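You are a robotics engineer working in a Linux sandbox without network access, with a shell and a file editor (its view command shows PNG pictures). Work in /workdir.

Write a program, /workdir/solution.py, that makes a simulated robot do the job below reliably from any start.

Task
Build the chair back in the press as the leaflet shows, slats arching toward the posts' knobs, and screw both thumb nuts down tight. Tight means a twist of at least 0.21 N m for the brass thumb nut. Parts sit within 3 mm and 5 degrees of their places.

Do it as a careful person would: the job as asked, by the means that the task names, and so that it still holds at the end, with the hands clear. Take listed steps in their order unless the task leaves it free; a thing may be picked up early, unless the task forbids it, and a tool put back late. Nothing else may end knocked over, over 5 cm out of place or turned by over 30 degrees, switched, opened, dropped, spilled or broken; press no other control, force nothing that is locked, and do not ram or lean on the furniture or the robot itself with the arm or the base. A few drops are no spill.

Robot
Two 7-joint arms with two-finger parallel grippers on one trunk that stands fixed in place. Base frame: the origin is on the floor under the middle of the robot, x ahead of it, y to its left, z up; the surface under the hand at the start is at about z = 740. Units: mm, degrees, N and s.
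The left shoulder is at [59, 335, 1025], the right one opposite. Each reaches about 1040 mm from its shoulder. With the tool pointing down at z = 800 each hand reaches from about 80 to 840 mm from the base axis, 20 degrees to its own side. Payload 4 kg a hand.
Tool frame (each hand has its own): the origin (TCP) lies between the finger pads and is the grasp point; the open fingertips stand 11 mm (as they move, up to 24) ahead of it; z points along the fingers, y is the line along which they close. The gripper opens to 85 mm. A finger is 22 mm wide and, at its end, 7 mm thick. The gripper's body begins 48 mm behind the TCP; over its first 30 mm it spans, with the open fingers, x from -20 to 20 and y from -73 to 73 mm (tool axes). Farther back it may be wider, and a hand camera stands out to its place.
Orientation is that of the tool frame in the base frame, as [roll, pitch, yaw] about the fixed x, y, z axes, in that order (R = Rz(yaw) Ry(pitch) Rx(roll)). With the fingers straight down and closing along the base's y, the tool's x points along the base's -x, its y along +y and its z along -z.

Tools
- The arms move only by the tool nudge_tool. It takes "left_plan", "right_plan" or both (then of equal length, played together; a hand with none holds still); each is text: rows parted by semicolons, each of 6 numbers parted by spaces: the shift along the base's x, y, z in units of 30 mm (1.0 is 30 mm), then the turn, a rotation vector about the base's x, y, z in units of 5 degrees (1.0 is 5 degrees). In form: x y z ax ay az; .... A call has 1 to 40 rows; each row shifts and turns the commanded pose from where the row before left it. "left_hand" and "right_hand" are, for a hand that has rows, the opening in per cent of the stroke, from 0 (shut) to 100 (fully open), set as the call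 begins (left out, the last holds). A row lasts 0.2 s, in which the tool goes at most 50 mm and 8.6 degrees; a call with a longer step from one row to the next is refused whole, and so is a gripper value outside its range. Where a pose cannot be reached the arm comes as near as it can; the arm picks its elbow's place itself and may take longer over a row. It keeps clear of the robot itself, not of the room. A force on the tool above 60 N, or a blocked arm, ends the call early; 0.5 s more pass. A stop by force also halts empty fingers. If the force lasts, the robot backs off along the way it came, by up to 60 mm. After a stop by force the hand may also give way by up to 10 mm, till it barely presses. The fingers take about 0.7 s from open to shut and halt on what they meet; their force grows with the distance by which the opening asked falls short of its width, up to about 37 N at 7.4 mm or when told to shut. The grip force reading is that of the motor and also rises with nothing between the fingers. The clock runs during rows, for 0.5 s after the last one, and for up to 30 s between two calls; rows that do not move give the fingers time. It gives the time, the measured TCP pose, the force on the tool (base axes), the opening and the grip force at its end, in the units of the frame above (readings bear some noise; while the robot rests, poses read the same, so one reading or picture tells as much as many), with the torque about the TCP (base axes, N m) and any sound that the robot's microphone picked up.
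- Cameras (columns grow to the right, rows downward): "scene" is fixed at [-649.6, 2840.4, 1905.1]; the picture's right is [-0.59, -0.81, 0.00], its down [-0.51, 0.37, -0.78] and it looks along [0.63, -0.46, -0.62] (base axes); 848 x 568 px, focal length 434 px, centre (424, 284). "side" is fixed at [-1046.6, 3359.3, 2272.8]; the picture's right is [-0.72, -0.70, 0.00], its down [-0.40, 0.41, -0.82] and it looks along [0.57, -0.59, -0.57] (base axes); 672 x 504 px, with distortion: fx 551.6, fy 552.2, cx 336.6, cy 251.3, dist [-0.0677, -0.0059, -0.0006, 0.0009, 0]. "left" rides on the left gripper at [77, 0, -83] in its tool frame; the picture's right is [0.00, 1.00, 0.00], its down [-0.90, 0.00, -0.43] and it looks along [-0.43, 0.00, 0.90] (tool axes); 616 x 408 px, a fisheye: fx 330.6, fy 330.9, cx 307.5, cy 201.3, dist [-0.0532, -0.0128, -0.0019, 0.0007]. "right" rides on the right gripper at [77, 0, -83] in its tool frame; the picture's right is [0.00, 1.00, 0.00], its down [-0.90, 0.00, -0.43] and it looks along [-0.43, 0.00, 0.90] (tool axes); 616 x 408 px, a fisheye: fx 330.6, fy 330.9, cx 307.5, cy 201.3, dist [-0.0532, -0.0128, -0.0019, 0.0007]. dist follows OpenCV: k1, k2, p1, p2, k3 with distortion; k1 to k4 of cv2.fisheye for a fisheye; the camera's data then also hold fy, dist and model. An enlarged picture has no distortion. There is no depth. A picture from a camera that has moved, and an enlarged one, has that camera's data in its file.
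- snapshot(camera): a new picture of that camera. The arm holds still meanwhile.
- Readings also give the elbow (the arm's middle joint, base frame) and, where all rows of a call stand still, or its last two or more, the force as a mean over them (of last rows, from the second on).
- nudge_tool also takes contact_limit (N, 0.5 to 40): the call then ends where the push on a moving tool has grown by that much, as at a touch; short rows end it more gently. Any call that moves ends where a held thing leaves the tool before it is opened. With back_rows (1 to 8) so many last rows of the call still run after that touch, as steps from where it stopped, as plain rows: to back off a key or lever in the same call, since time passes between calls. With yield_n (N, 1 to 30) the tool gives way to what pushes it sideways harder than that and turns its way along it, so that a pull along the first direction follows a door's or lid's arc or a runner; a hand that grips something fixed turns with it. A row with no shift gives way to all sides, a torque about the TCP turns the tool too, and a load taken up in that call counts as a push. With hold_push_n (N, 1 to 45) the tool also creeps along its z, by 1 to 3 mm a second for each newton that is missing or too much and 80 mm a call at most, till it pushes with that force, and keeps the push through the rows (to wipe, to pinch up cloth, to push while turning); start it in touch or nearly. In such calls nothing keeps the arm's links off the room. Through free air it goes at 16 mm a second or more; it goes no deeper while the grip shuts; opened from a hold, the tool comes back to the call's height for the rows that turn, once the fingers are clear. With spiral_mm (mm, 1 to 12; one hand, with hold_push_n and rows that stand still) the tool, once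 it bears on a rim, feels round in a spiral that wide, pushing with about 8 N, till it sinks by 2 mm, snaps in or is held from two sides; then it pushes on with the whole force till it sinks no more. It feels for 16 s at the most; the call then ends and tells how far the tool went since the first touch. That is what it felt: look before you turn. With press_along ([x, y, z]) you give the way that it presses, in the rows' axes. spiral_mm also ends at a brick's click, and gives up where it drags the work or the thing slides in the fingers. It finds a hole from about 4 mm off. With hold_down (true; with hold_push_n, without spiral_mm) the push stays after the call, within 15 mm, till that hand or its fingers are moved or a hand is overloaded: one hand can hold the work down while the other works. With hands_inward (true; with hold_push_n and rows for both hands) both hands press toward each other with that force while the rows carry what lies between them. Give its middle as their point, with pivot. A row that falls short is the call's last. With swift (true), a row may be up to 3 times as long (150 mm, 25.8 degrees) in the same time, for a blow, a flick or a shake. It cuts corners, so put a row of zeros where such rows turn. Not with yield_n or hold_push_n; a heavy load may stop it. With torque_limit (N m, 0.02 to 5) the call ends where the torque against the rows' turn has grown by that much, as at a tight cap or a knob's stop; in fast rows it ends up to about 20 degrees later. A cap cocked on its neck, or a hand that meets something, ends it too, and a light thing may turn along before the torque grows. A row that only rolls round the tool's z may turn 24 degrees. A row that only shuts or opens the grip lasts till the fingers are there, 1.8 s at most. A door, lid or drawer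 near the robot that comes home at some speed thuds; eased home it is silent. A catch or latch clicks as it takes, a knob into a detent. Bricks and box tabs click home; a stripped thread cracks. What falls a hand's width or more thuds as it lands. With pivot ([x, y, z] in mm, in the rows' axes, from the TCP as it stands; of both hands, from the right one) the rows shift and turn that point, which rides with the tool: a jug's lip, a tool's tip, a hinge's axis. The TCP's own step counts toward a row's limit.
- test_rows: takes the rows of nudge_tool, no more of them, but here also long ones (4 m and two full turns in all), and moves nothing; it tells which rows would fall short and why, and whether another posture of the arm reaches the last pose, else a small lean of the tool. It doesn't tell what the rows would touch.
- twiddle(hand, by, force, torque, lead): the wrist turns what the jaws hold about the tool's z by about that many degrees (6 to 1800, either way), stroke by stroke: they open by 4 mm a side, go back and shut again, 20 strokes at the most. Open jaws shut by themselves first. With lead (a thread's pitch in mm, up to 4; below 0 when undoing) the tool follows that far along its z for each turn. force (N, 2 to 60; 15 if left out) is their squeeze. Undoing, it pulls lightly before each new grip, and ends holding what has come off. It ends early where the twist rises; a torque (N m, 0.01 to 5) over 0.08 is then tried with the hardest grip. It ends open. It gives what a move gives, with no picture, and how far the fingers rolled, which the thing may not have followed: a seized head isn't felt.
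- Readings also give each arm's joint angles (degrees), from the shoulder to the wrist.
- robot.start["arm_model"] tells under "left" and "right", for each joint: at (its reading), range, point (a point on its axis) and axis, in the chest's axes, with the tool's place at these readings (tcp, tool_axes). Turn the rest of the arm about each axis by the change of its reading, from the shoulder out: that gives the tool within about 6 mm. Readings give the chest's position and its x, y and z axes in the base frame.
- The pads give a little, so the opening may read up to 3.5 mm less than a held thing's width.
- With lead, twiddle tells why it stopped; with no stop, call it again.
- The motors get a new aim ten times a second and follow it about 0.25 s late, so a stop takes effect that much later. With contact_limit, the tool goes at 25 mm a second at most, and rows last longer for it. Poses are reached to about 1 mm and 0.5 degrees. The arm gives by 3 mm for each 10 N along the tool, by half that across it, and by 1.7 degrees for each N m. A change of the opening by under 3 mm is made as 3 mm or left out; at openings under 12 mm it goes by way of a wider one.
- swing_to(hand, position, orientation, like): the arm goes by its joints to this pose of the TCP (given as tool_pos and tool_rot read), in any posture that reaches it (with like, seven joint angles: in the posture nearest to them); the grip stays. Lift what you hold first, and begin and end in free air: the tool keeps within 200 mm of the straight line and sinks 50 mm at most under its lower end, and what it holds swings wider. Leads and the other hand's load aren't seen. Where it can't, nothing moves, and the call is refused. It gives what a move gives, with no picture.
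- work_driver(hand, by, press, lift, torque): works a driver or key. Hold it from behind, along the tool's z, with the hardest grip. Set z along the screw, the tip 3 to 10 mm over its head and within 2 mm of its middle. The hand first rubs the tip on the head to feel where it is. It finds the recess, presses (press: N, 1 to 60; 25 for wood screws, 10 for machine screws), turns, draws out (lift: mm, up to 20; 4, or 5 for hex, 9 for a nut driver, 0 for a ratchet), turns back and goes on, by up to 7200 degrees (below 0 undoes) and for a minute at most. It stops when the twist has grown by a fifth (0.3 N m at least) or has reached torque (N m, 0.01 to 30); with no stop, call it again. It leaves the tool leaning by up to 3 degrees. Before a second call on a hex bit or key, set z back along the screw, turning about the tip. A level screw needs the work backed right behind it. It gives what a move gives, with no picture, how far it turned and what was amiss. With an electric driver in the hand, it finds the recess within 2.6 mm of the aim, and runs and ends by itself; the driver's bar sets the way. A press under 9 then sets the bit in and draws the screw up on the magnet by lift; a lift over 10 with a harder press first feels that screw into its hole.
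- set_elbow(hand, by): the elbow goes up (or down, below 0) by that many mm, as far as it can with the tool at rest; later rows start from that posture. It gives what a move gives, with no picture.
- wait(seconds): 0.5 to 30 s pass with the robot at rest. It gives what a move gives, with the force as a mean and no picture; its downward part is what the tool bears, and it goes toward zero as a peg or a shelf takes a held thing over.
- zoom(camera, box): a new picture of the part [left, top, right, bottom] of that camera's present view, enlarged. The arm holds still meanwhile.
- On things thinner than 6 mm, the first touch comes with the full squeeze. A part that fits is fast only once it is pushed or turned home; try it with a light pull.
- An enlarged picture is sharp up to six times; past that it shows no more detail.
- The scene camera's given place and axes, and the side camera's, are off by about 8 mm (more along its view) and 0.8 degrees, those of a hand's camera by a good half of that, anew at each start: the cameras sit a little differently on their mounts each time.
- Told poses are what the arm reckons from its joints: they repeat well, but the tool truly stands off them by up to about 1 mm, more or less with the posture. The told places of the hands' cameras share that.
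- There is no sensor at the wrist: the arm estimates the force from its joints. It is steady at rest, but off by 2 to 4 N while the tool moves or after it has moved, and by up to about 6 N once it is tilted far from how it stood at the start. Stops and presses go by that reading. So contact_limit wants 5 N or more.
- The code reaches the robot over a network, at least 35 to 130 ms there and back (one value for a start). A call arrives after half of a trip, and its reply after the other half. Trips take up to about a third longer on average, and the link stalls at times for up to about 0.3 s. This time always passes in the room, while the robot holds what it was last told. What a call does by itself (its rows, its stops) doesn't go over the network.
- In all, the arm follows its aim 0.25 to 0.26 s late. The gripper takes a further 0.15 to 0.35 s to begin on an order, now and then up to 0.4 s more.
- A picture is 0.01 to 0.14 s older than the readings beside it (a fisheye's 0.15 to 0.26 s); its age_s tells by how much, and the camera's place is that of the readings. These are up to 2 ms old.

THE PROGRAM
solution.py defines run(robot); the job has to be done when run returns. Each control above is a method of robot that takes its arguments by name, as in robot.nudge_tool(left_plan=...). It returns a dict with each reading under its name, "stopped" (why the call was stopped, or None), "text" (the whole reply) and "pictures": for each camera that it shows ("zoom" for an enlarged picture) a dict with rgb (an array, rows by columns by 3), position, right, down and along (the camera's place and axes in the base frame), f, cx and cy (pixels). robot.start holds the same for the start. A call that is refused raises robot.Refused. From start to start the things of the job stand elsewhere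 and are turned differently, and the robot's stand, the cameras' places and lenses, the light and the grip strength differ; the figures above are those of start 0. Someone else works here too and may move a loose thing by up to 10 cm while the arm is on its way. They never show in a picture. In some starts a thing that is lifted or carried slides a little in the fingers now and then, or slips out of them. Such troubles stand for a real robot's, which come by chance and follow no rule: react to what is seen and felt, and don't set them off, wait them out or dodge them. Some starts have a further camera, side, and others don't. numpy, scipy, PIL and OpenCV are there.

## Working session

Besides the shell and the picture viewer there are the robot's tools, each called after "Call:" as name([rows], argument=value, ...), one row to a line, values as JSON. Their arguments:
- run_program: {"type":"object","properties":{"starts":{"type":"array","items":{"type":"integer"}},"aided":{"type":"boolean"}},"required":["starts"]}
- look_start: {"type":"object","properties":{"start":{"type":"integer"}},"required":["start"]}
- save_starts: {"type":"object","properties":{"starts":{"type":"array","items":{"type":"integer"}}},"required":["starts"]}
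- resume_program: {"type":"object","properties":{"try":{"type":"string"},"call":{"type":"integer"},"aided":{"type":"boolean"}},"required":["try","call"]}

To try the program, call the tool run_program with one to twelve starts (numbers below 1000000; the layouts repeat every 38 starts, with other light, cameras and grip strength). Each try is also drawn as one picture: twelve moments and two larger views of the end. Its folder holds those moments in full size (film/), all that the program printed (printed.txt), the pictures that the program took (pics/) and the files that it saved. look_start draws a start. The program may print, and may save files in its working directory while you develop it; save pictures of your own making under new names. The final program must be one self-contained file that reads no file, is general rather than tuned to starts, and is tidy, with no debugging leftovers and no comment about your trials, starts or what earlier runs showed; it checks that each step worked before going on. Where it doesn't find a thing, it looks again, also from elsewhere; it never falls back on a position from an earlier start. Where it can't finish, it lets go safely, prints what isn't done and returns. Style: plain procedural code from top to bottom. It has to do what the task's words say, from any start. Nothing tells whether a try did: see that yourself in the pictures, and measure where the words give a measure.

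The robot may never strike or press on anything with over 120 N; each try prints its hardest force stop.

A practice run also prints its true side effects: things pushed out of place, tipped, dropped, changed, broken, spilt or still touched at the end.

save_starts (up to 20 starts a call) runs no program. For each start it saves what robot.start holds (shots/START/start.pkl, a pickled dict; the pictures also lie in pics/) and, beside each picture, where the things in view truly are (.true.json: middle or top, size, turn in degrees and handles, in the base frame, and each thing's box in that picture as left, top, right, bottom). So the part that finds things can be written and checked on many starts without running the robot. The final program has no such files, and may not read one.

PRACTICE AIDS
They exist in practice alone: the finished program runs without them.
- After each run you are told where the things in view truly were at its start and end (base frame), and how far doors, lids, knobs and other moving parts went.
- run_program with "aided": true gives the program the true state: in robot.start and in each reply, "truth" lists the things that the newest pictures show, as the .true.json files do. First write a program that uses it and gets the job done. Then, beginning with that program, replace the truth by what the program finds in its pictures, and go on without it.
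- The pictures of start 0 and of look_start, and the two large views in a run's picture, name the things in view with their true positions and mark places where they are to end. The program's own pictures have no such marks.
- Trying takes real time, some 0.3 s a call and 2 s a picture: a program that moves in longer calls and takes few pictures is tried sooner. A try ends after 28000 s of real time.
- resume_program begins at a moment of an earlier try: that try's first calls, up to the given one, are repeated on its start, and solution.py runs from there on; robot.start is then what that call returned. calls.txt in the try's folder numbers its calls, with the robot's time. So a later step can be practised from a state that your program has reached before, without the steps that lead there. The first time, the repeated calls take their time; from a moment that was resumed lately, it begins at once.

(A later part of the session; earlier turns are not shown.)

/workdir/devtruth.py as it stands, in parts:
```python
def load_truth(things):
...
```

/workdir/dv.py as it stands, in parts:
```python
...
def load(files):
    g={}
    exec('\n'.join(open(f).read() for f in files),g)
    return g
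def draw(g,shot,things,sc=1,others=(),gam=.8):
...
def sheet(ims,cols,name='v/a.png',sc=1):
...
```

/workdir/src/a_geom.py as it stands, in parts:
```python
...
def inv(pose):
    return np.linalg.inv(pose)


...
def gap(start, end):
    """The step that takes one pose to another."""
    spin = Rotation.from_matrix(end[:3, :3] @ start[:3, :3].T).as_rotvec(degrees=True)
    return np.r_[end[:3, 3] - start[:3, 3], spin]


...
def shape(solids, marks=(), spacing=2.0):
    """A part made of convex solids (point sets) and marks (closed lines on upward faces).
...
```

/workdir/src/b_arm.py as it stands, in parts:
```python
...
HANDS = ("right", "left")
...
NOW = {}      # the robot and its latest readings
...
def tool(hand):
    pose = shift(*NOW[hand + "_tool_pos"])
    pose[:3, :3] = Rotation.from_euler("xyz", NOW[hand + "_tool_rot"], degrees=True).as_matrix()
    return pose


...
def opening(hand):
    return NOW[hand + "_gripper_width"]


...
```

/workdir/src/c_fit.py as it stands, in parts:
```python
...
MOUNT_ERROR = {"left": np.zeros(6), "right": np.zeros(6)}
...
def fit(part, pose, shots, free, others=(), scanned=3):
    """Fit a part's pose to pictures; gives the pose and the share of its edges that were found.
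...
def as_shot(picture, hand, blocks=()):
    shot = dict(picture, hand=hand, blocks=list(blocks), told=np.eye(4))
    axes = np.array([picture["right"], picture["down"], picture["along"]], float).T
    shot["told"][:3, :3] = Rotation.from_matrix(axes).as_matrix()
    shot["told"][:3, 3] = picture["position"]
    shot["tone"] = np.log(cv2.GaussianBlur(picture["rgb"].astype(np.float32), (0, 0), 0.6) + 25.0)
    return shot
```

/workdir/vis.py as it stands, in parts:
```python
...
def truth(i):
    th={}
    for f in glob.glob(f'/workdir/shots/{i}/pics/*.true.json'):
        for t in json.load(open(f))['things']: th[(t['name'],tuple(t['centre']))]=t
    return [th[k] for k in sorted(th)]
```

```bash
cd /workdir && cat src/z_log.py devtruth.py exp3.py mk.py vis.py mm.py dv.py
```

```text
# ---- dev logging
import pickle, time
_call = call
NCALL=[0]
def call(control, **a):
    t=time.time()
    try: r = _call(control, **a)
    except NOW['robot'].Refused as e:
        print('   REFUSED',control,e,{k:np.round(v).tolist() for k,v in a.items() if k in('position','orientation','like')}); raise
    NCALL[0]+=1
    h = a.get('hand') or ('left' if 'left_plan' in a else 'right' if 'right_plan' in a else None)
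    if h:
        opts={k:v for k,v in a.items() if k not in ('hand','left_plan','right_plan','position','orientation','like')}
        ex=[l for l in r['text'].split('\n') if l and not l.startswith(('left_','right_','clock','chest','left joints','right joints','stops so','hardest press'))]
        dq='' if 'like' not in a else 'dq %.1f'%np.abs(np.array(a['like'])-r[h+'_joint angles']).max()
        print('   #%d %.0fs %s %s'%(NCALL[0],r['clock'],control[:5],h[0]), r[h+'_tool_pos'], r[h+'_tool_rot'], 'F', r[h+'_force'], 'T',r[h+'_ft_torque'],'w', r[h+'_gripper_width'], 'J', [int(v) for v in r[h+'_joint angles']], dq, {k:(round(v,2) if isinstance(v,float) else v) for k,v in opts.items()} or '', ' | '.join(ex)[:400])
    return r
def keep(name, obj): pickle.dump(obj, open(name+'.pkl','wb'))
def tr(*names):
    for t in NOW.get('truth') or []:
        if any(n in t['name'] for n in names): print('      T', t['name'],t['centre'],t['yaw'],t['tilt'])
def load_truth(things):
    cnt={}
    kinds={'ash chair post':'post','short oak rung':'rung','arched cherry slat':'slat','walnut saddle block':'saddle','press bar':'bar','steel washer':'washer','brass thumb nut':'nut'}
    out={}
    for t in things:
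        k=kinds.get(t['name'])
        if not k: continue
        T=shift(*t['centre'])@turn(z=t['yaw'])
        if k=='post':
            n='post upper' if t['tilt']>90 else 'post lower'
            if t['tilt']>90: T=T@turn(x=180)
        else:
            n='%s %d'%(k,cnt.get(k,0)); cnt[k]=cnt.get(k,0)+1
        if k=='slat': T=T@shift(x=-6.3)
        if k=='nut': T[2,3]=747.5
        if k=='washer': T[2,3]=756.5
        out[n]=T
    s=[out[n] for n in out if n.startswith('slat')]
    if len(s)==3:
        T=s[0].copy(); T[:3,3]=np.mean([a[:3,3] for a in s],0); T[2,3]=740; out['rack']=T@shift(x=-32.7)
    w=[out[n] for n in out if n.startswith('washer')]
    if len(w)==2:
        T=w[0].copy(); T[:3,3]=(w[0][:3,3]+w[1][:3,3])/2; T[2,3]=740; out['rest']=T
    return out
def goals_of():
    P=THINGS['press']; LOW=P@shift(0,-7,42)@turn(z=-90)
    g={'post lower':LOW}
    for k in range(3): g['rung %d'%k]=LOW@shift(RUNG_HOLES[k],0,69)
    for k in range(3): g['slat %d'%k]=LOW@shift(SLAT_SLOTS[k],0,69)
    g['post upper']=LOW@shift(z=138)@turn(x=180)
    for k in range(2): g['saddle %d'%k]=P@shift(0,CRADLES[k],194)@turn(z=90)
    g['bar 0']=P@shift(z=216)@turn(z=90)
    for k in range(2): g['washer %d'%k]=P@shift(0,RODS[k],227.5+8)
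    for k in range(2): g['nut %d'%k]=P@shift(0,RODS[k],248+7.5)
    return g
def zoom(h, P, span, name):
    T=tool(h); c=apply(inv(T@LENS[h]['mount']),P)
    r = np.hypot(c[0], c[1]); t = np.arctan2(r, c[2]); td = t*(1-0.0532*t**2-0.0128*t**4-0.0019*t**6+0.0007*t**8)
    u,v=307.5+330.6*td*c[0]/max(r,1e-9), 201.3+330.9*td*c[1]/max(r,1e-9); s=max(330*span/size(c)/2,30)
    try: r=call('zoom',camera=h,box=[int(max(0,u-s)), int(max(0,v-s)), int(min(615,u+s)), int(min(407,v+s))])
    except NOW['robot'].Refused: return
    p=r['pictures']['zoom']; p['tool']=T; p['truth']=r.get('truth'); p['hand']=h; p['other']=tool(OTHER[h]); keep(name,p)
def park(h):
    s=1 if h=='left' else -1
    travel(h,best_posture(h,[aim((330,470 if s>0 else -340,1130),15 if s>0 else 0,15)],85,blocks_but(),[])[1],blocks_but())
def goto(h,path,w,name):
    c,q=best_posture(h,path,w,blocks_but(name))
    if q is None:
        park(OTHER[h]); c,q=best_posture(h,path,w,blocks_but(name))
    travel(h,q,blocks_but() if not len(LOAD[h]) else blocks_but(name))
def view(h,pts,toward,d,others=None):
    if opening(h)<80: grip(h,85)
    c,q=viewpoint(h,np.array(pts,float),np.array(toward,float),d,blocks_but(),others); print('view',c)
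    if q is None: park(h)
    else: travel(h,q,blocks_but())
def take(name,goal,lift,drop,hands=HANDS,watch=None):
    b=choose_grasp(name,[(goal,0)],lift,drop,hands); h=b['hand']; print('==',name,h,b['cost'],b['width'])
    goto(h,pick_path(b['pick'],lift),b['pick width'],name)
    move(h,[b['pick']],100,width=b['pick width']) if opening(h)<b['pick width']+5 and opening(h)>b['pick width']-5 else (grip(h,b['pick width']),move(h,[b['pick']],100))
    grip(h,0); balls=part_of(name)['balls']; LOAD[h]=np.c_[apply(inv(b['pick'])@THINGS[name],balls[:,:3]),balls[:,3]]
    move(h,[shift(z=lift)@b['pick']],100); del THINGS[name]
    if watch is not None:
        q=best_posture(h,place_path(b['place'],drop),b['place width'],blocks_but(name),[])[1]
        view(OTHER[h],watch,(-1,.7 if h=='right' else -.7,.7),330,[joints(h),q])
    goto(h,place_path(b['place'],drop),b['place width'],name)
    return b,h
def let_go(name,goal,b):
    h=b['hand']; grip(h,b['place width']); LOAD[h]=np.zeros((0,4)); move(h,[AIM[h]@shift(z=-70)],100); THINGS[name]=goal
def simple(name,lift,drop,near,watch=None,over=2,limit=8):
    goal=GOALS[name]; b,h=take(name,goal,lift,drop,watch=watch)
    move(h,[shift(z=near)@b['place']],80)
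    move(h,[shift(z=-over)@b['place']],25,contact_limit=limit)
    let_go(name,goal,b)
GOALS={}
def setup(robot,done=()):
    NOW.update(START,robot=robot); NOW.update(robot.start)
    for h in HANDS: AIM[h]=tool(h); LENS[h]={'mount':inv(shift(77,0,-83))}; m=np.eye(4); m[:3,:3]=np.array([[0,1,0],[-0.9027,0,-0.4302],[-0.4302,0,0.9027]]).T; m[:3,3]=(77,0,-83); LENS[h]['mount']=m
    THINGS.update(load_truth(TRUTH)); THINGS['press']=shift(603.05,9.36,740); GOALS.update(goals_of())
    for n in done: THINGS[n]=GOALS[n]
import sys,pickle,vis
st=pickle.load(open('shots/0/start.pkl','rb'))
src=''.join(open(f).read()+'\n\n' for f in ['src/a_geom.py','src/b_arm.py','src/c_fit.py','src/d_look.py','src/e_parts.py','src/g_plan.py','src/z_log.py','devtruth.py','exp3.py',sys.argv[1]])
src+='\nSTART=%r\nTRUTH=%r\n'%({k:st[k] for k in ('arm_model','chest position','chest axes')},vis.truth(0))
open('solution.py','w').write(src)
import numpy as np, cv2, pickle, json, glob
def proj(p, P):
    P=np.asarray(P,float)
    M=np.array([p['right'],p['down'],p['along']])
    c=(P-p['position'])@M.T
    if p.get('model')=='fisheye':
        r=np.hypot(c[...,0],c[...,1]); t=np.arctan2(r,c[...,2]); k=p['dist']
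        td=t*(1+k[0]*t**2+k[1]*t**4+k[2]*t**6+k[3]*t**8); s=td/np.maximum(r,1e-9)
        return np.stack([p['cx']+p['f']*s*c[...,0],p['cy']+p['fy']*s*c[...,1]],-1)
    return np.stack([p['cx']+p['f']*c[...,0]/c[...,2],p['cy']+p['f']*c[...,1]/c[...,2]],-1)
def ortho(p,x0,x1,y0,y1,z,res,grid=None):
    # rows: x descending, cols: y descending (as the robot sees it)
    xs=np.arange(x1,x0,-res); ys=np.arange(y1,y0,-res)
    X,Y=np.meshgrid(xs,ys,indexing='ij')
    uv=proj(p,np.stack([X,Y,np.full_like(X,z)],-1)).astype(np.float32)
    im=cv2.remap(np.ascontiguousarray(p['rgb']),uv[...,0],uv[...,1],cv2.INTER_CUBIC)
    if grid:
        for x in np.arange(np.ceil(x0/grid)*grid,x1,grid):
            r=int(round((x1-x)/res)); im[r:r+1,::4]=(255,0,0); cv2.putText(im,'%d'%x,(0,r),0,.4,(255,255,0),1)
        for y in np.arange(np.ceil(y0/grid)*grid,y1,grid):
            c=int(round((y1-y)/res)); im[::4,c:c+1]=(255,0,0); cv2.putText(im,'%d'%y,(c,10),0,.4,(255,255,0),1)
    return im
def truth(i):
    th={}
    for f in glob.glob(f'/workdir/shots/{i}/pics/*.true.json'):
        for t in json.load(open(f))['things']: th[(t['name'],tuple(t['centre']))]=t
    return [th[k] for k in sorted(th)]
import sys,pickle,cv2,numpy as np,glob,os
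# usage: mm.py run cols scale names...
d=glob.glob(f'runs/{int(sys.argv[1]):03d}_*')[0] if sys.argv[1].isdigit() else sys.argv[1]
cols=int(sys.argv[2]); sc=float(sys.argv[3]); ims=[]
for n in sys.argv[4:]:
    fs=sorted(glob.glob(f'{d}/{n}.pkl'))
    if fs: L=[(os.path.basename(f)[:-4],pickle.load(open(f,'rb'))['rgb'][...,::-1]) for f in fs]
    else: L=[(os.path.basename(f)[:-4],cv2.imread(f)) for f in sorted(glob.glob(f'{d}/pics/{n}*.png')+glob.glob(f'{d}/{n}.png')+glob.glob(f'{d}/{n}.jpg'))]
    for nm,a in L:
        a=np.ascontiguousarray(a[::-1,::-1] if os.environ.get("R") else a)
        g=float(os.environ.get('G',1)); a=(255*(a/255.)**g).astype(np.uint8)
        c=np.zeros((616,616,3),np.uint8); s=616/max(a.shape[:2]); a=cv2.resize(a,None,fx=s,fy=s) if s!=1 else a
        c[:a.shape[0],:a.shape[1]]=a[:616,:616]
        c=cv2.resize(c,None,fx=sc,fy=sc,interpolation=cv2.INTER_AREA if sc<1 else cv2.INTER_CUBIC)
        cv2.putText(c,nm,(5,18),0,.6,(0,0,255),2); ims.append(c)
while len(ims)%cols: ims.append(ims[0]*0)
cv2.imwrite('v/a.png',np.vstack([np.hstack(ims[i:i+cols]) for i in range(0,len(ims),cols)]))
import pickle,glob,sys,os
def load(files):
    g={}
    exec('\n'.join(open(f).read() for f in files),g)
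    return g
def draw(g,shot,things,sc=1,others=(),gam=.8):
    import numpy as np,cv2
    im=(255*(shot['rgb'][...,::-1]/255.)**gam).astype(np.uint8)
    im=cv2.resize(im,None,fx=sc,fy=sc,interpolation=cv2.INTER_CUBIC)
    for k,(part,pose) in enumerate(things):
        idx=g['visible_edges'](part,pose,shot,[t for j,t in enumerate(things) if j!=k]+list(others))
        uv=(g['project'](shot,g['apply'](pose,part['points'][idx]))+.5)*sc-.5
        for u in uv: cv2.circle(im,(int(u[0]*16),int(u[1]*16)),int(12*max(1,sc*.6)),(255,0,0) if k%2==0 else (0,200,0),-1,cv2.LINE_AA,4)
    return im
def sheet(ims,cols,name='v/a.png',sc=1):
    import numpy as np,cv2
    h=max(i.shape[0] for i in ims); w=max(i.shape[1] for i in ims)
    ims=[np.pad(i,((0,h-i.shape[0]),(0,w-i.shape[1]),(0,0))) for i in ims]
    while len(ims)%cols: ims.append(ims[0]*0)
    m=np.vstack([np.hstack(ims[i:i+cols]) for i in range(0,len(ims),cols)])
    if sc!=1: m=cv2.resize(m,None,fx=sc,fy=sc,interpolation=cv2.INTER_AREA)
    cv2.imwrite(name,m)
```

View /workdir/start0/pics/000_right.png

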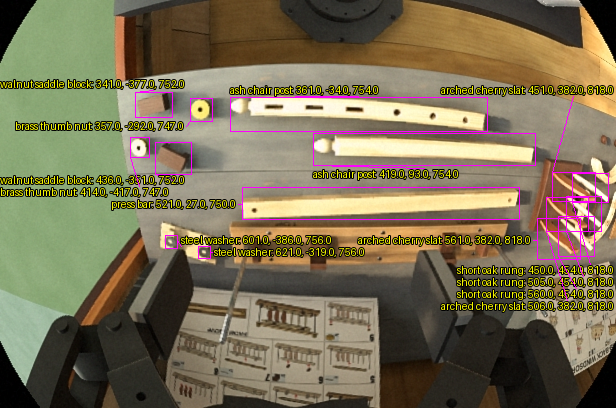

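```bash
cd /workdir && cat > tmp1.py <<'E'
import pickle,cv2,numpy as np
ims=[]
for i in (1,2,5,9,13,21):
    st=pickle.load(open(f'shots/{i}/start.pkl','rb'))
    ims.append(np.hstack([st['pictures'][h]['rgb'][...,::-1] for h in ('left','right')]))
cv2.imwrite('v/a.png',cv2.resize(np.vstack([np.hstack(ims[i:i+2]) for i in (0,2,4)]),None,fx=.8,fy=.8,interpolation=cv2.INTER_AREA))
print(st.keys()); print({k:(v if k!='rgb' else v.shape) for k,v in st['pictures']['right'].items()})
E
python3 tmp1.py; cat e8.py | head -60; ls runs | tail -5
```

```text
dict_keys(['stopped', 'text', 'clock', 'left_tool_pos', 'left_tool_rot', 'left_force', 'left_ft_torque', 'left_gripper_width', 'left_grasp_force', 'left_joint angles', 'left_elbow', 'right_tool_pos', 'right_tool_rot', 'right_force', 'right_ft_torque', 'right_gripper_width', 'right_grasp_force', 'right_joint angles', 'right_elbow', 'chest position', 'chest axes', 'pictures', 'arm_model'])
{'position': array([ 363.4, -129.7, 1178.5]), 'right': array([9.e-04, 1.e+00, 1.e-04]), 'down': array([ 9.025e-01, -8.000e-04,  4.309e-01]), 'along': array([ 4.309e-01, -3.000e-04, -9.025e-01]), 'f': 330.6, 'cx': 307.5, 'cy': 201.3, 'fy': 330.9, 'dist': array([-0.0532, -0.0128, -0.0019,  0.0007]), 'model': 'fisheye', 'age_s': 0.244, 'rgb': (408, 616, 3)}
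def run(robot):
    setup(robot,['post lower','rung 0','rung 1','rung 2','slat 0','slat 1','slat 2','post upper','saddle 0','saddle 1','bar 0'])
    def at(hd,z,p=30,y=249.36): return aim((603,y,z),hd,p)@shift(x=5*np.sin(np.radians(p)),z=5-fingertip(31))
    def say(R): zoom(h,R,70,'s'); print('  SAY  ',[(t['name'][:9],t['centre'][2],t['yaw']) for t in NOW['truth'] if t['name'][:5] in('brass','press')])
    h='right'; R=(603,-230.64,990); z=977
    def row(s): return '0 0 0 0 0 %.4f'%(s/5)
    move(h,[at(a,z,0,R[1]) for a in (-120,-90,-60,-30,0,30,45)])
    for w in (0,42,0):
        grip(h,w); out=[]
        for a in range(39,-52,-6):
            move(h,[at(a,z,0,R[1])]); out.append((a,round(yaw_of(tool(h))-a,1),NOW['right_ft_torque'][2],opening(h),NOW['right_grasp_force']))
        print('OUT',w,out,np.mean(out,axis=0).round(2)); say(R)
        grip(h,42); move(h,[at(a,z,0,R[1]) for a in (-30,0,30,45)])
    for t in (0.15,0.21,0.26,0.32):
        r=call('twiddle',hand=h,by=60,lead=1.25,torque=t,force=40); print('TW',t,r['stopped'],r['text'][-200:].split('\n')[-3:]); say(R)
021_start0
022_start0
023_start0
024_start0
025_start0
```

View /workdir/v/a.png

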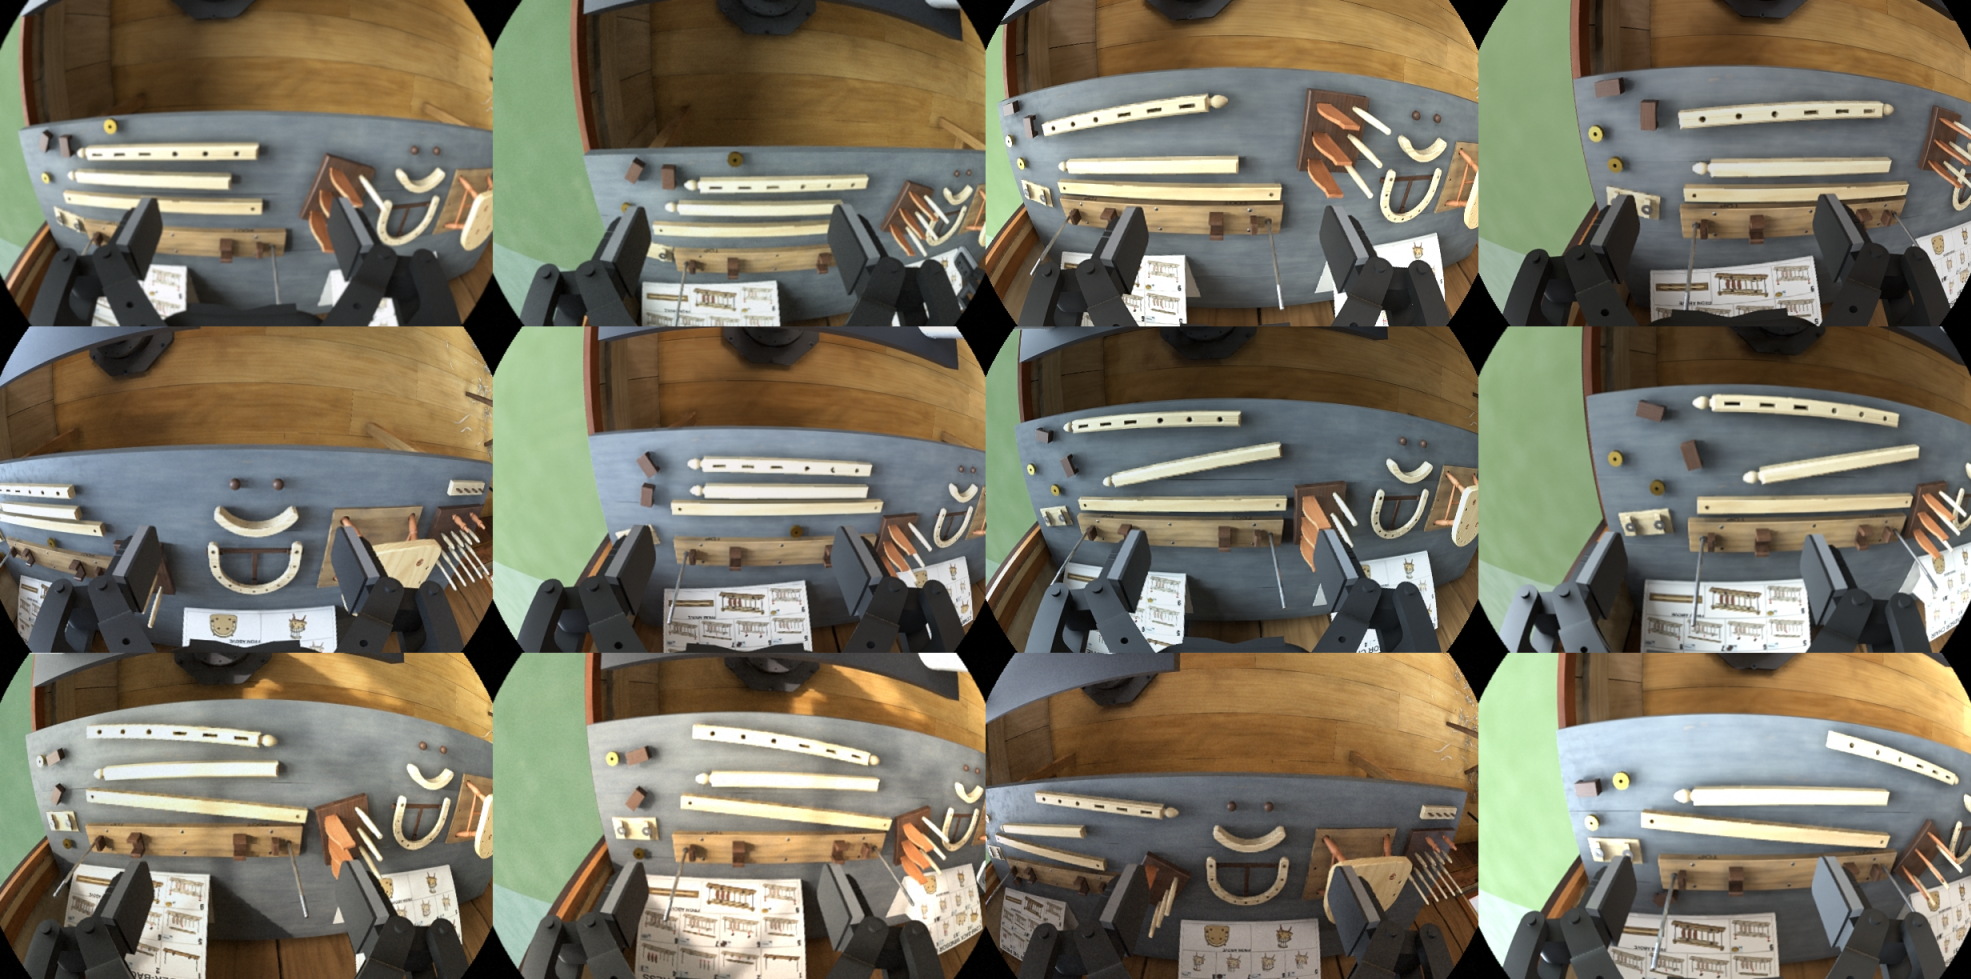

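```bash
cd /workdir && cat > tmp1.py <<'E'
import pickle,cv2,numpy as np
ims=[]
for i,h in ((13,'right'),(21,'right'),(5,'left')):
    st=pickle.load(open(f'shots/{i}/start.pkl','rb'))
    a=st['pictures'][h]['rgb'][225:408,:,::-1]
    a=(255*(a/255.)**.6).astype(np.uint8)
    ims.append(cv2.resize(a[:,20:600],None,fx=3,fy=3,interpolation=cv2.INTER_CUBIC))
cv2.imwrite('v/a.png',np.vstack(ims))
E
python3 tmp1.py; cat dimfit.py | head -50
```

```text
from dv import *
g=load(['src/a_geom.py','src/c_fit.py']); globals().update(g)
from scipy.spatial import cKDTree
def key(P): return np.c_[P['points'],np.abs(P['along'])*3,(P['one']+P['two'])*3]
def dimfit(build,d,poses,shots,names,widths,mount=False,pose_sig=(5,5,5,.02,.02,1),shot_sig=.4,others=(),verbose=True):
    # poses: list of instances; shots: list of (shot, instance)
    nd=len(names); npz=len(poses); ns=len(shots); N=nd+6*npz+6+6*ns
    sig=np.r_[np.full(nd,3.),np.tile(pose_sig,npz),([4,4,4,.5,.5,.5] if mount else [1e-4]*6),np.tile([shot_sig]*3+[shot_sig/8]*3,ns)]
    serr=np.zeros((ns,6))
    for w in widths:
        P=build(d); dP=[]
        for n in names:
            Q=build(dict(d,**{n:d[n]+.02})); dist,j=cKDTree(key(Q)).query(key(P)); v=(Q['points'][j]-P['points']); v-= (v*P['along']).sum(1)[:,None]*P['along']; v/=.02; v[np.linalg.norm(v,axis=1)>3]=0; dP.append(v)
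        tree=cKDTree(P['points']); data=[]
        for k,(s,i) in enumerate(shots):
            s=dict(s,told=nudged(s['told'],serr[k])); T=poses[i]
            p=edge_profiles(P,T,s,others,max(2.5,3*w))
            if p is None: continue
            idx=visible_edges(P,T,s,others); J=np.zeros((len(idx),N)); e0=MOUNT_ERROR[s['hand']]
            for a in range(nd): J[:,a]=offsets_of(dict(p,local=p['local']+dP[a][idx]*.01),T)*100
            for a in range(6):
                e=np.eye(6)[a]*.01
                J[:,nd+6*i+a]=offsets_of(p,nudged(T,e))*100
                J[:,nd+6*npz+a]=offsets_of(p,T,e0+e)*100
                J[:,nd+6*npz+6+6*k+a]=offsets_of(dict(p,shot=dict(s,told=nudged(s['told'],e))),T)*100
            data.append((p,J))
        x=np.zeros(N); x0=np.r_[np.zeros(nd+6*npz),MOUNT_ERROR[shots[0][0]['hand']]*mount,serr.ravel()]
        for it in range(8):
            H=np.diag(1/sig**2); b=-(x+x0)/sig**2; qs=[]
            for p,J in data:
                way,wt=pull_of(p,J@x,w); H=H+J.T@(J*wt[:,None]); b=b+J.T@(way*wt); qs.append(wt.mean())
            x+=np.linalg.solve(H,b)
        for a,n in enumerate(names): d[n]+=x[a]
        for i in range(npz): poses[i]=nudged(poses[i],x[nd+6*i:nd+6*i+6])
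        MOUNT_ERROR[shots[0][0]['hand']]+=x[nd+6*npz:nd+6*npz+6]; serr+=x[-6*ns:].reshape(ns,6)
    np.set_printoptions(precision=2,suppress=True,linewidth=170)
    if verbose:
        print({k:round(float(v),2) for k,v in d.items()}); print('mount',MOUNT_ERROR[shots[0][0]['hand']]); print('q',np.array(qs))
        for T in poses: print(gap(np.eye(4),T))
        print('shot err',np.abs(serr).max(0))
    return [dict(s,told=nudged(s['told'],serr[k])) for k,(s,i) in enumerate(shots)]
L=lambda r,n,h='right': as_shot(pickle.load(open(glob.glob(f'runs/{r:03d}_*/{n}.pkl')[0],'rb')),h)
```

View /workdir/v/a.png

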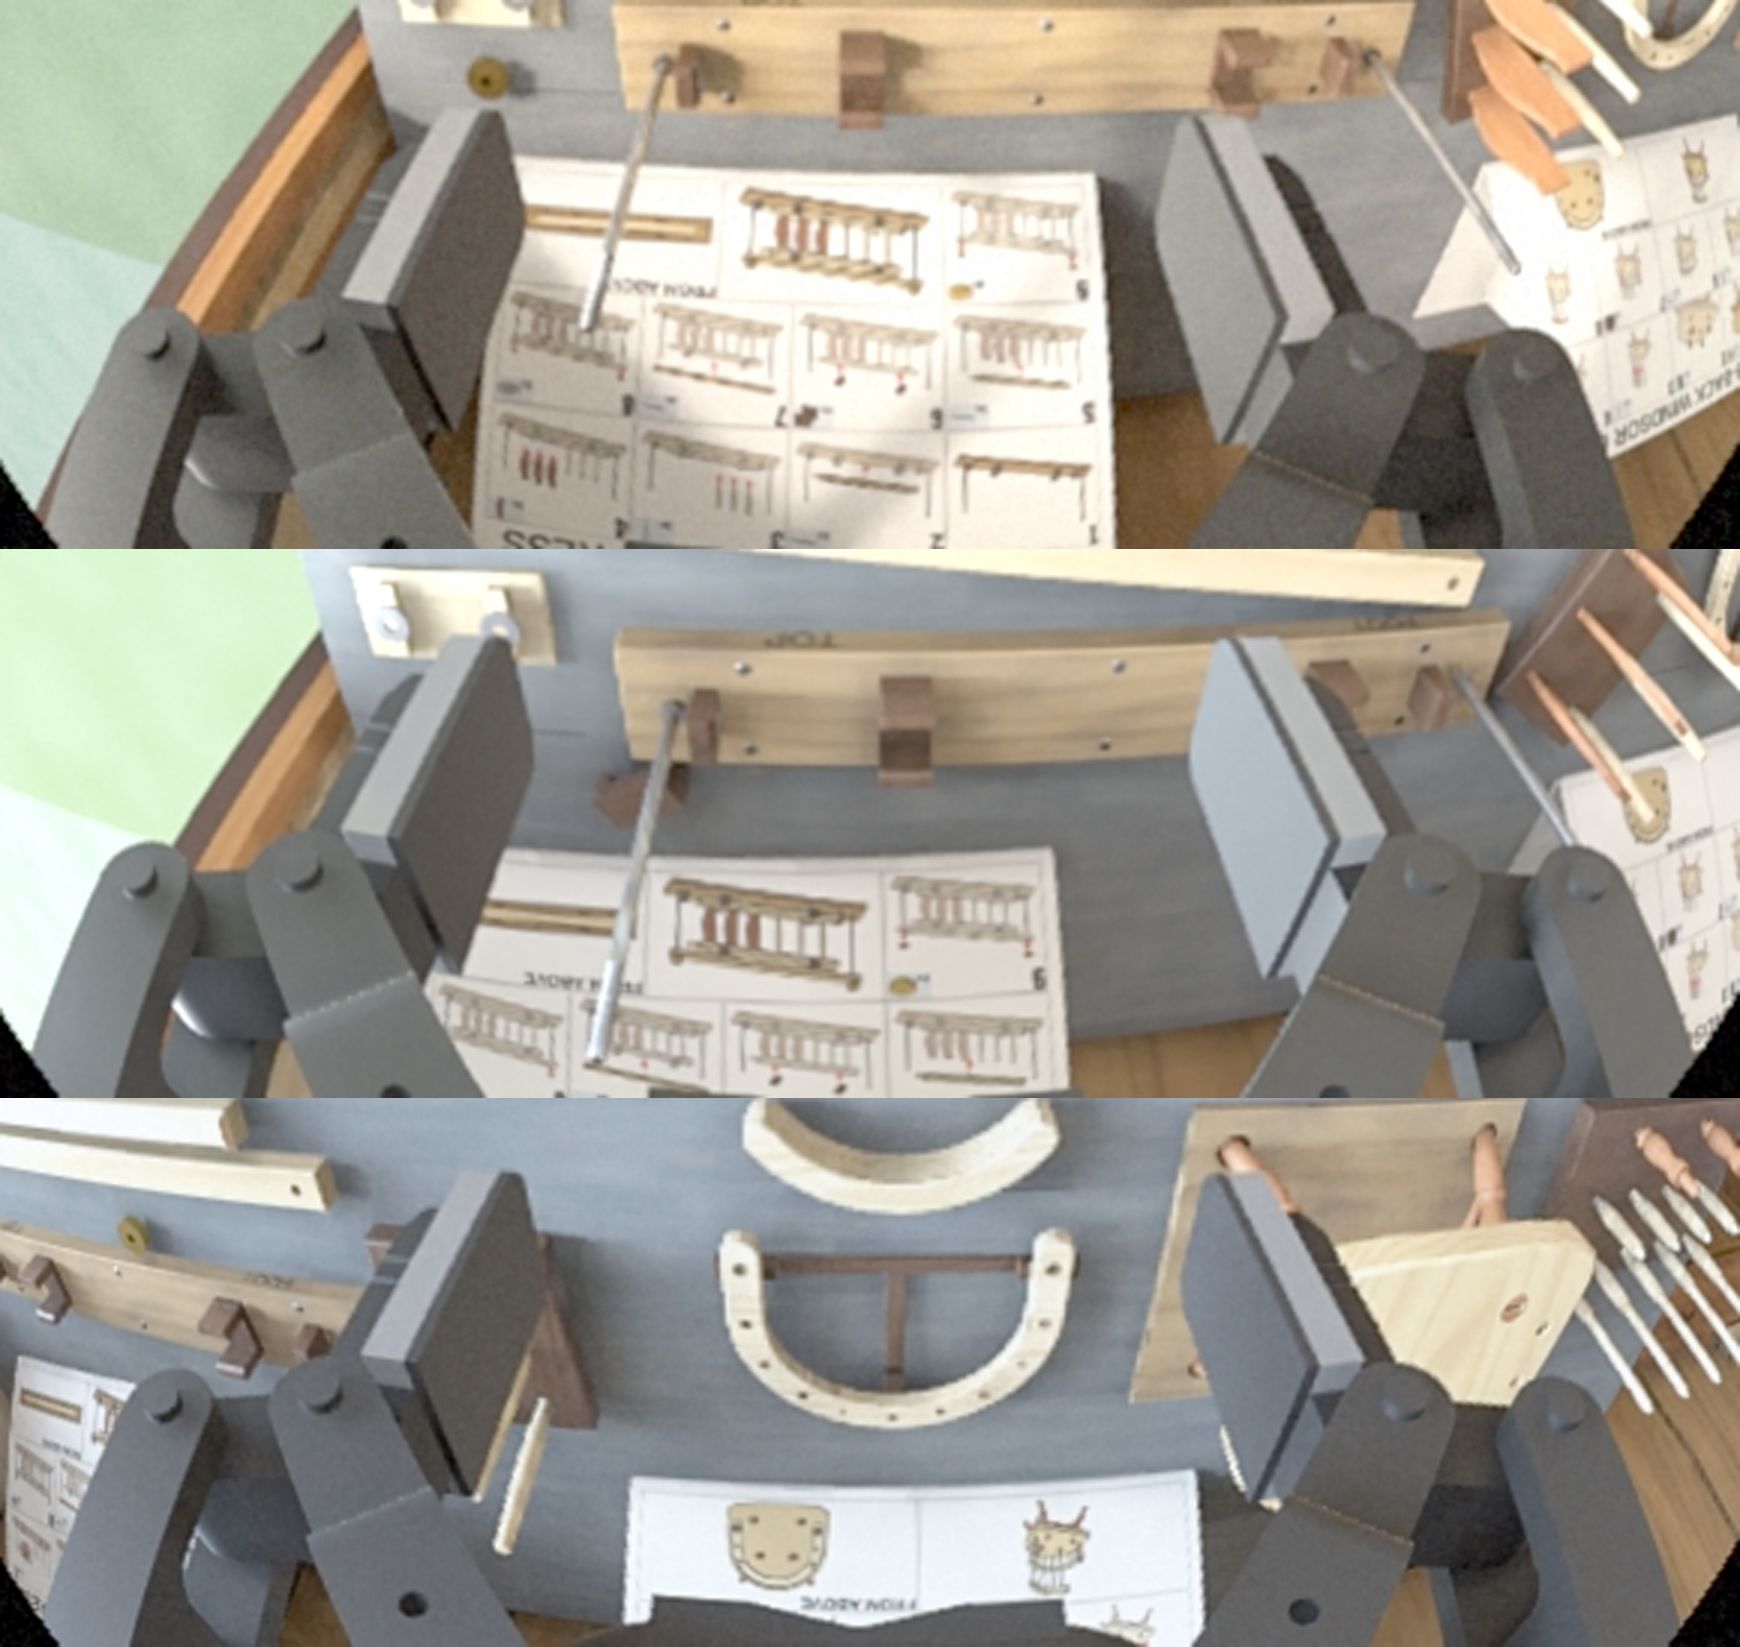

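```bash
cd /workdir && cat > fing.py <<'E'
from dv import *
g=load(['src/a_geom.py','src/b_arm.py','src/c_fit.py','src/d_look.py','src/e_parts.py','devtruth.py']); globals().update(g)
import vis
from scipy.spatial import cKDTree
np.set_printoptions(precision=2,suppress=True,linewidth=170)
def build(d):
    S=[]
    for s in (1,-1):
        S.append(np.array([[a*x,s*y,z] for a in (1,-1) for y,x,z0,z1 in ((d['y0'],d['x0'],d['z0a'],d['z0b']),(d['y1'],d['x1'],d['z1a'],d['z1b']),(d['y2'],d['x1'],d['z1a'],d['z1b'])) for z in (z0,z1)]))
    return shape(S,(),1.5)
d=dict(y0=42.5,x0=10.2,z0a=10.4,z0b=-25.5,y1=43.7,x1=11,z1a=11.2,z1b=-26.3,y2=50)
shots=[]
for i in range(40):
    st=pickle.load(open(f'shots/{i}/start.pkl','rb')); NOW.update(st); T=load_truth(vis.truth(i))
    for h in HANDS:
        s=as_shot(st['pictures'][h],h); s['tool']=tool(h); s['T']=T; s['i']=i; s['w']=opening(h); shots.append(s)
P=build(d); errs=[]
for s in shots:
    c=s['told']; ax=c[:3,:3].T
    free=[np.r_[10*a,0,0,0] for a in ax]+[np.r_[0,0,0,.5*a] for a in ax]
    pose,q=fit(P,s['tool'],[s],free)
    e=inv(c)@s['tool']@inv(pose)@c; errs.append(gap(np.eye(4),e)); s['q']=q
errs=np.array(errs); print(errs.mean(0),errs.std(0)); print(np.array([s['q'] for s in shots])); print(errs[:6],[s['w'] for s in shots[:10]])
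pickle.dump((shots,errs),open('/tmp/fing.pkl','wb'))
ims=[]
for k in (26,42,11):
    s=shots[k]; MOUNT_ERROR[s['hand']]=errs[k]; im=draw(g,s,[(P,s['tool'])],4,gam=.6); ims.append(im[230*4:400*4,100*4:520*4])
sheet(ims,1)
E
time python3 fing.py
```

```text
[ 0.31  0.53  0.09  0.   -0.02 -0.  ] [2.58 2.79 4.58 0.02 0.05 0.07]
[0.41 0.43 0.4  0.46 0.42 0.41 0.4  0.43 0.44 0.41 0.28 0.34 0.44 0.42 0.38 0.41 0.37 0.45 0.37 0.48 0.38 0.41 0.4  0.43 0.41 0.42 0.4  0.43 0.42 0.32 0.4  0.41 0.32
 0.43 0.41 0.41 0.44 0.42 0.37 0.41 0.37 0.44 0.43 0.39 0.33 0.46 0.42 0.41 0.43 0.43 0.42 0.46 0.4  0.41 0.43 0.43 0.42 0.45 0.44 0.42 0.41 0.4  0.36 0.43 0.4  0.42
 0.43 0.46 0.43 0.43 0.4  0.44 0.42 0.42 0.42 0.45 0.36 0.43 0.39 0.4 ]
[[ 2.65  4.56  0.07  0.   -0.04 -0.03]
 [ 3.36 -2.41  1.5   0.04  0.03  0.11]
 [-0.46  1.73  2.5  -0.03  0.09  0.14]
 [ 0.85  2.69 -7.59  0.06 -0.   -0.02]
 [-1.06  6.51 -0.51  0.02  0.    0.08]
 [-0.79 -0.11 -1.2  -0.01 -0.03 -0.  ]] [85.1, 85.1, 85.2, 85.2, 85.2, 85.2, 85.2, 85.2, 85.2, 85.2]
real	0m4.267s
user	0m6.179s
sys	0m1.060s
```

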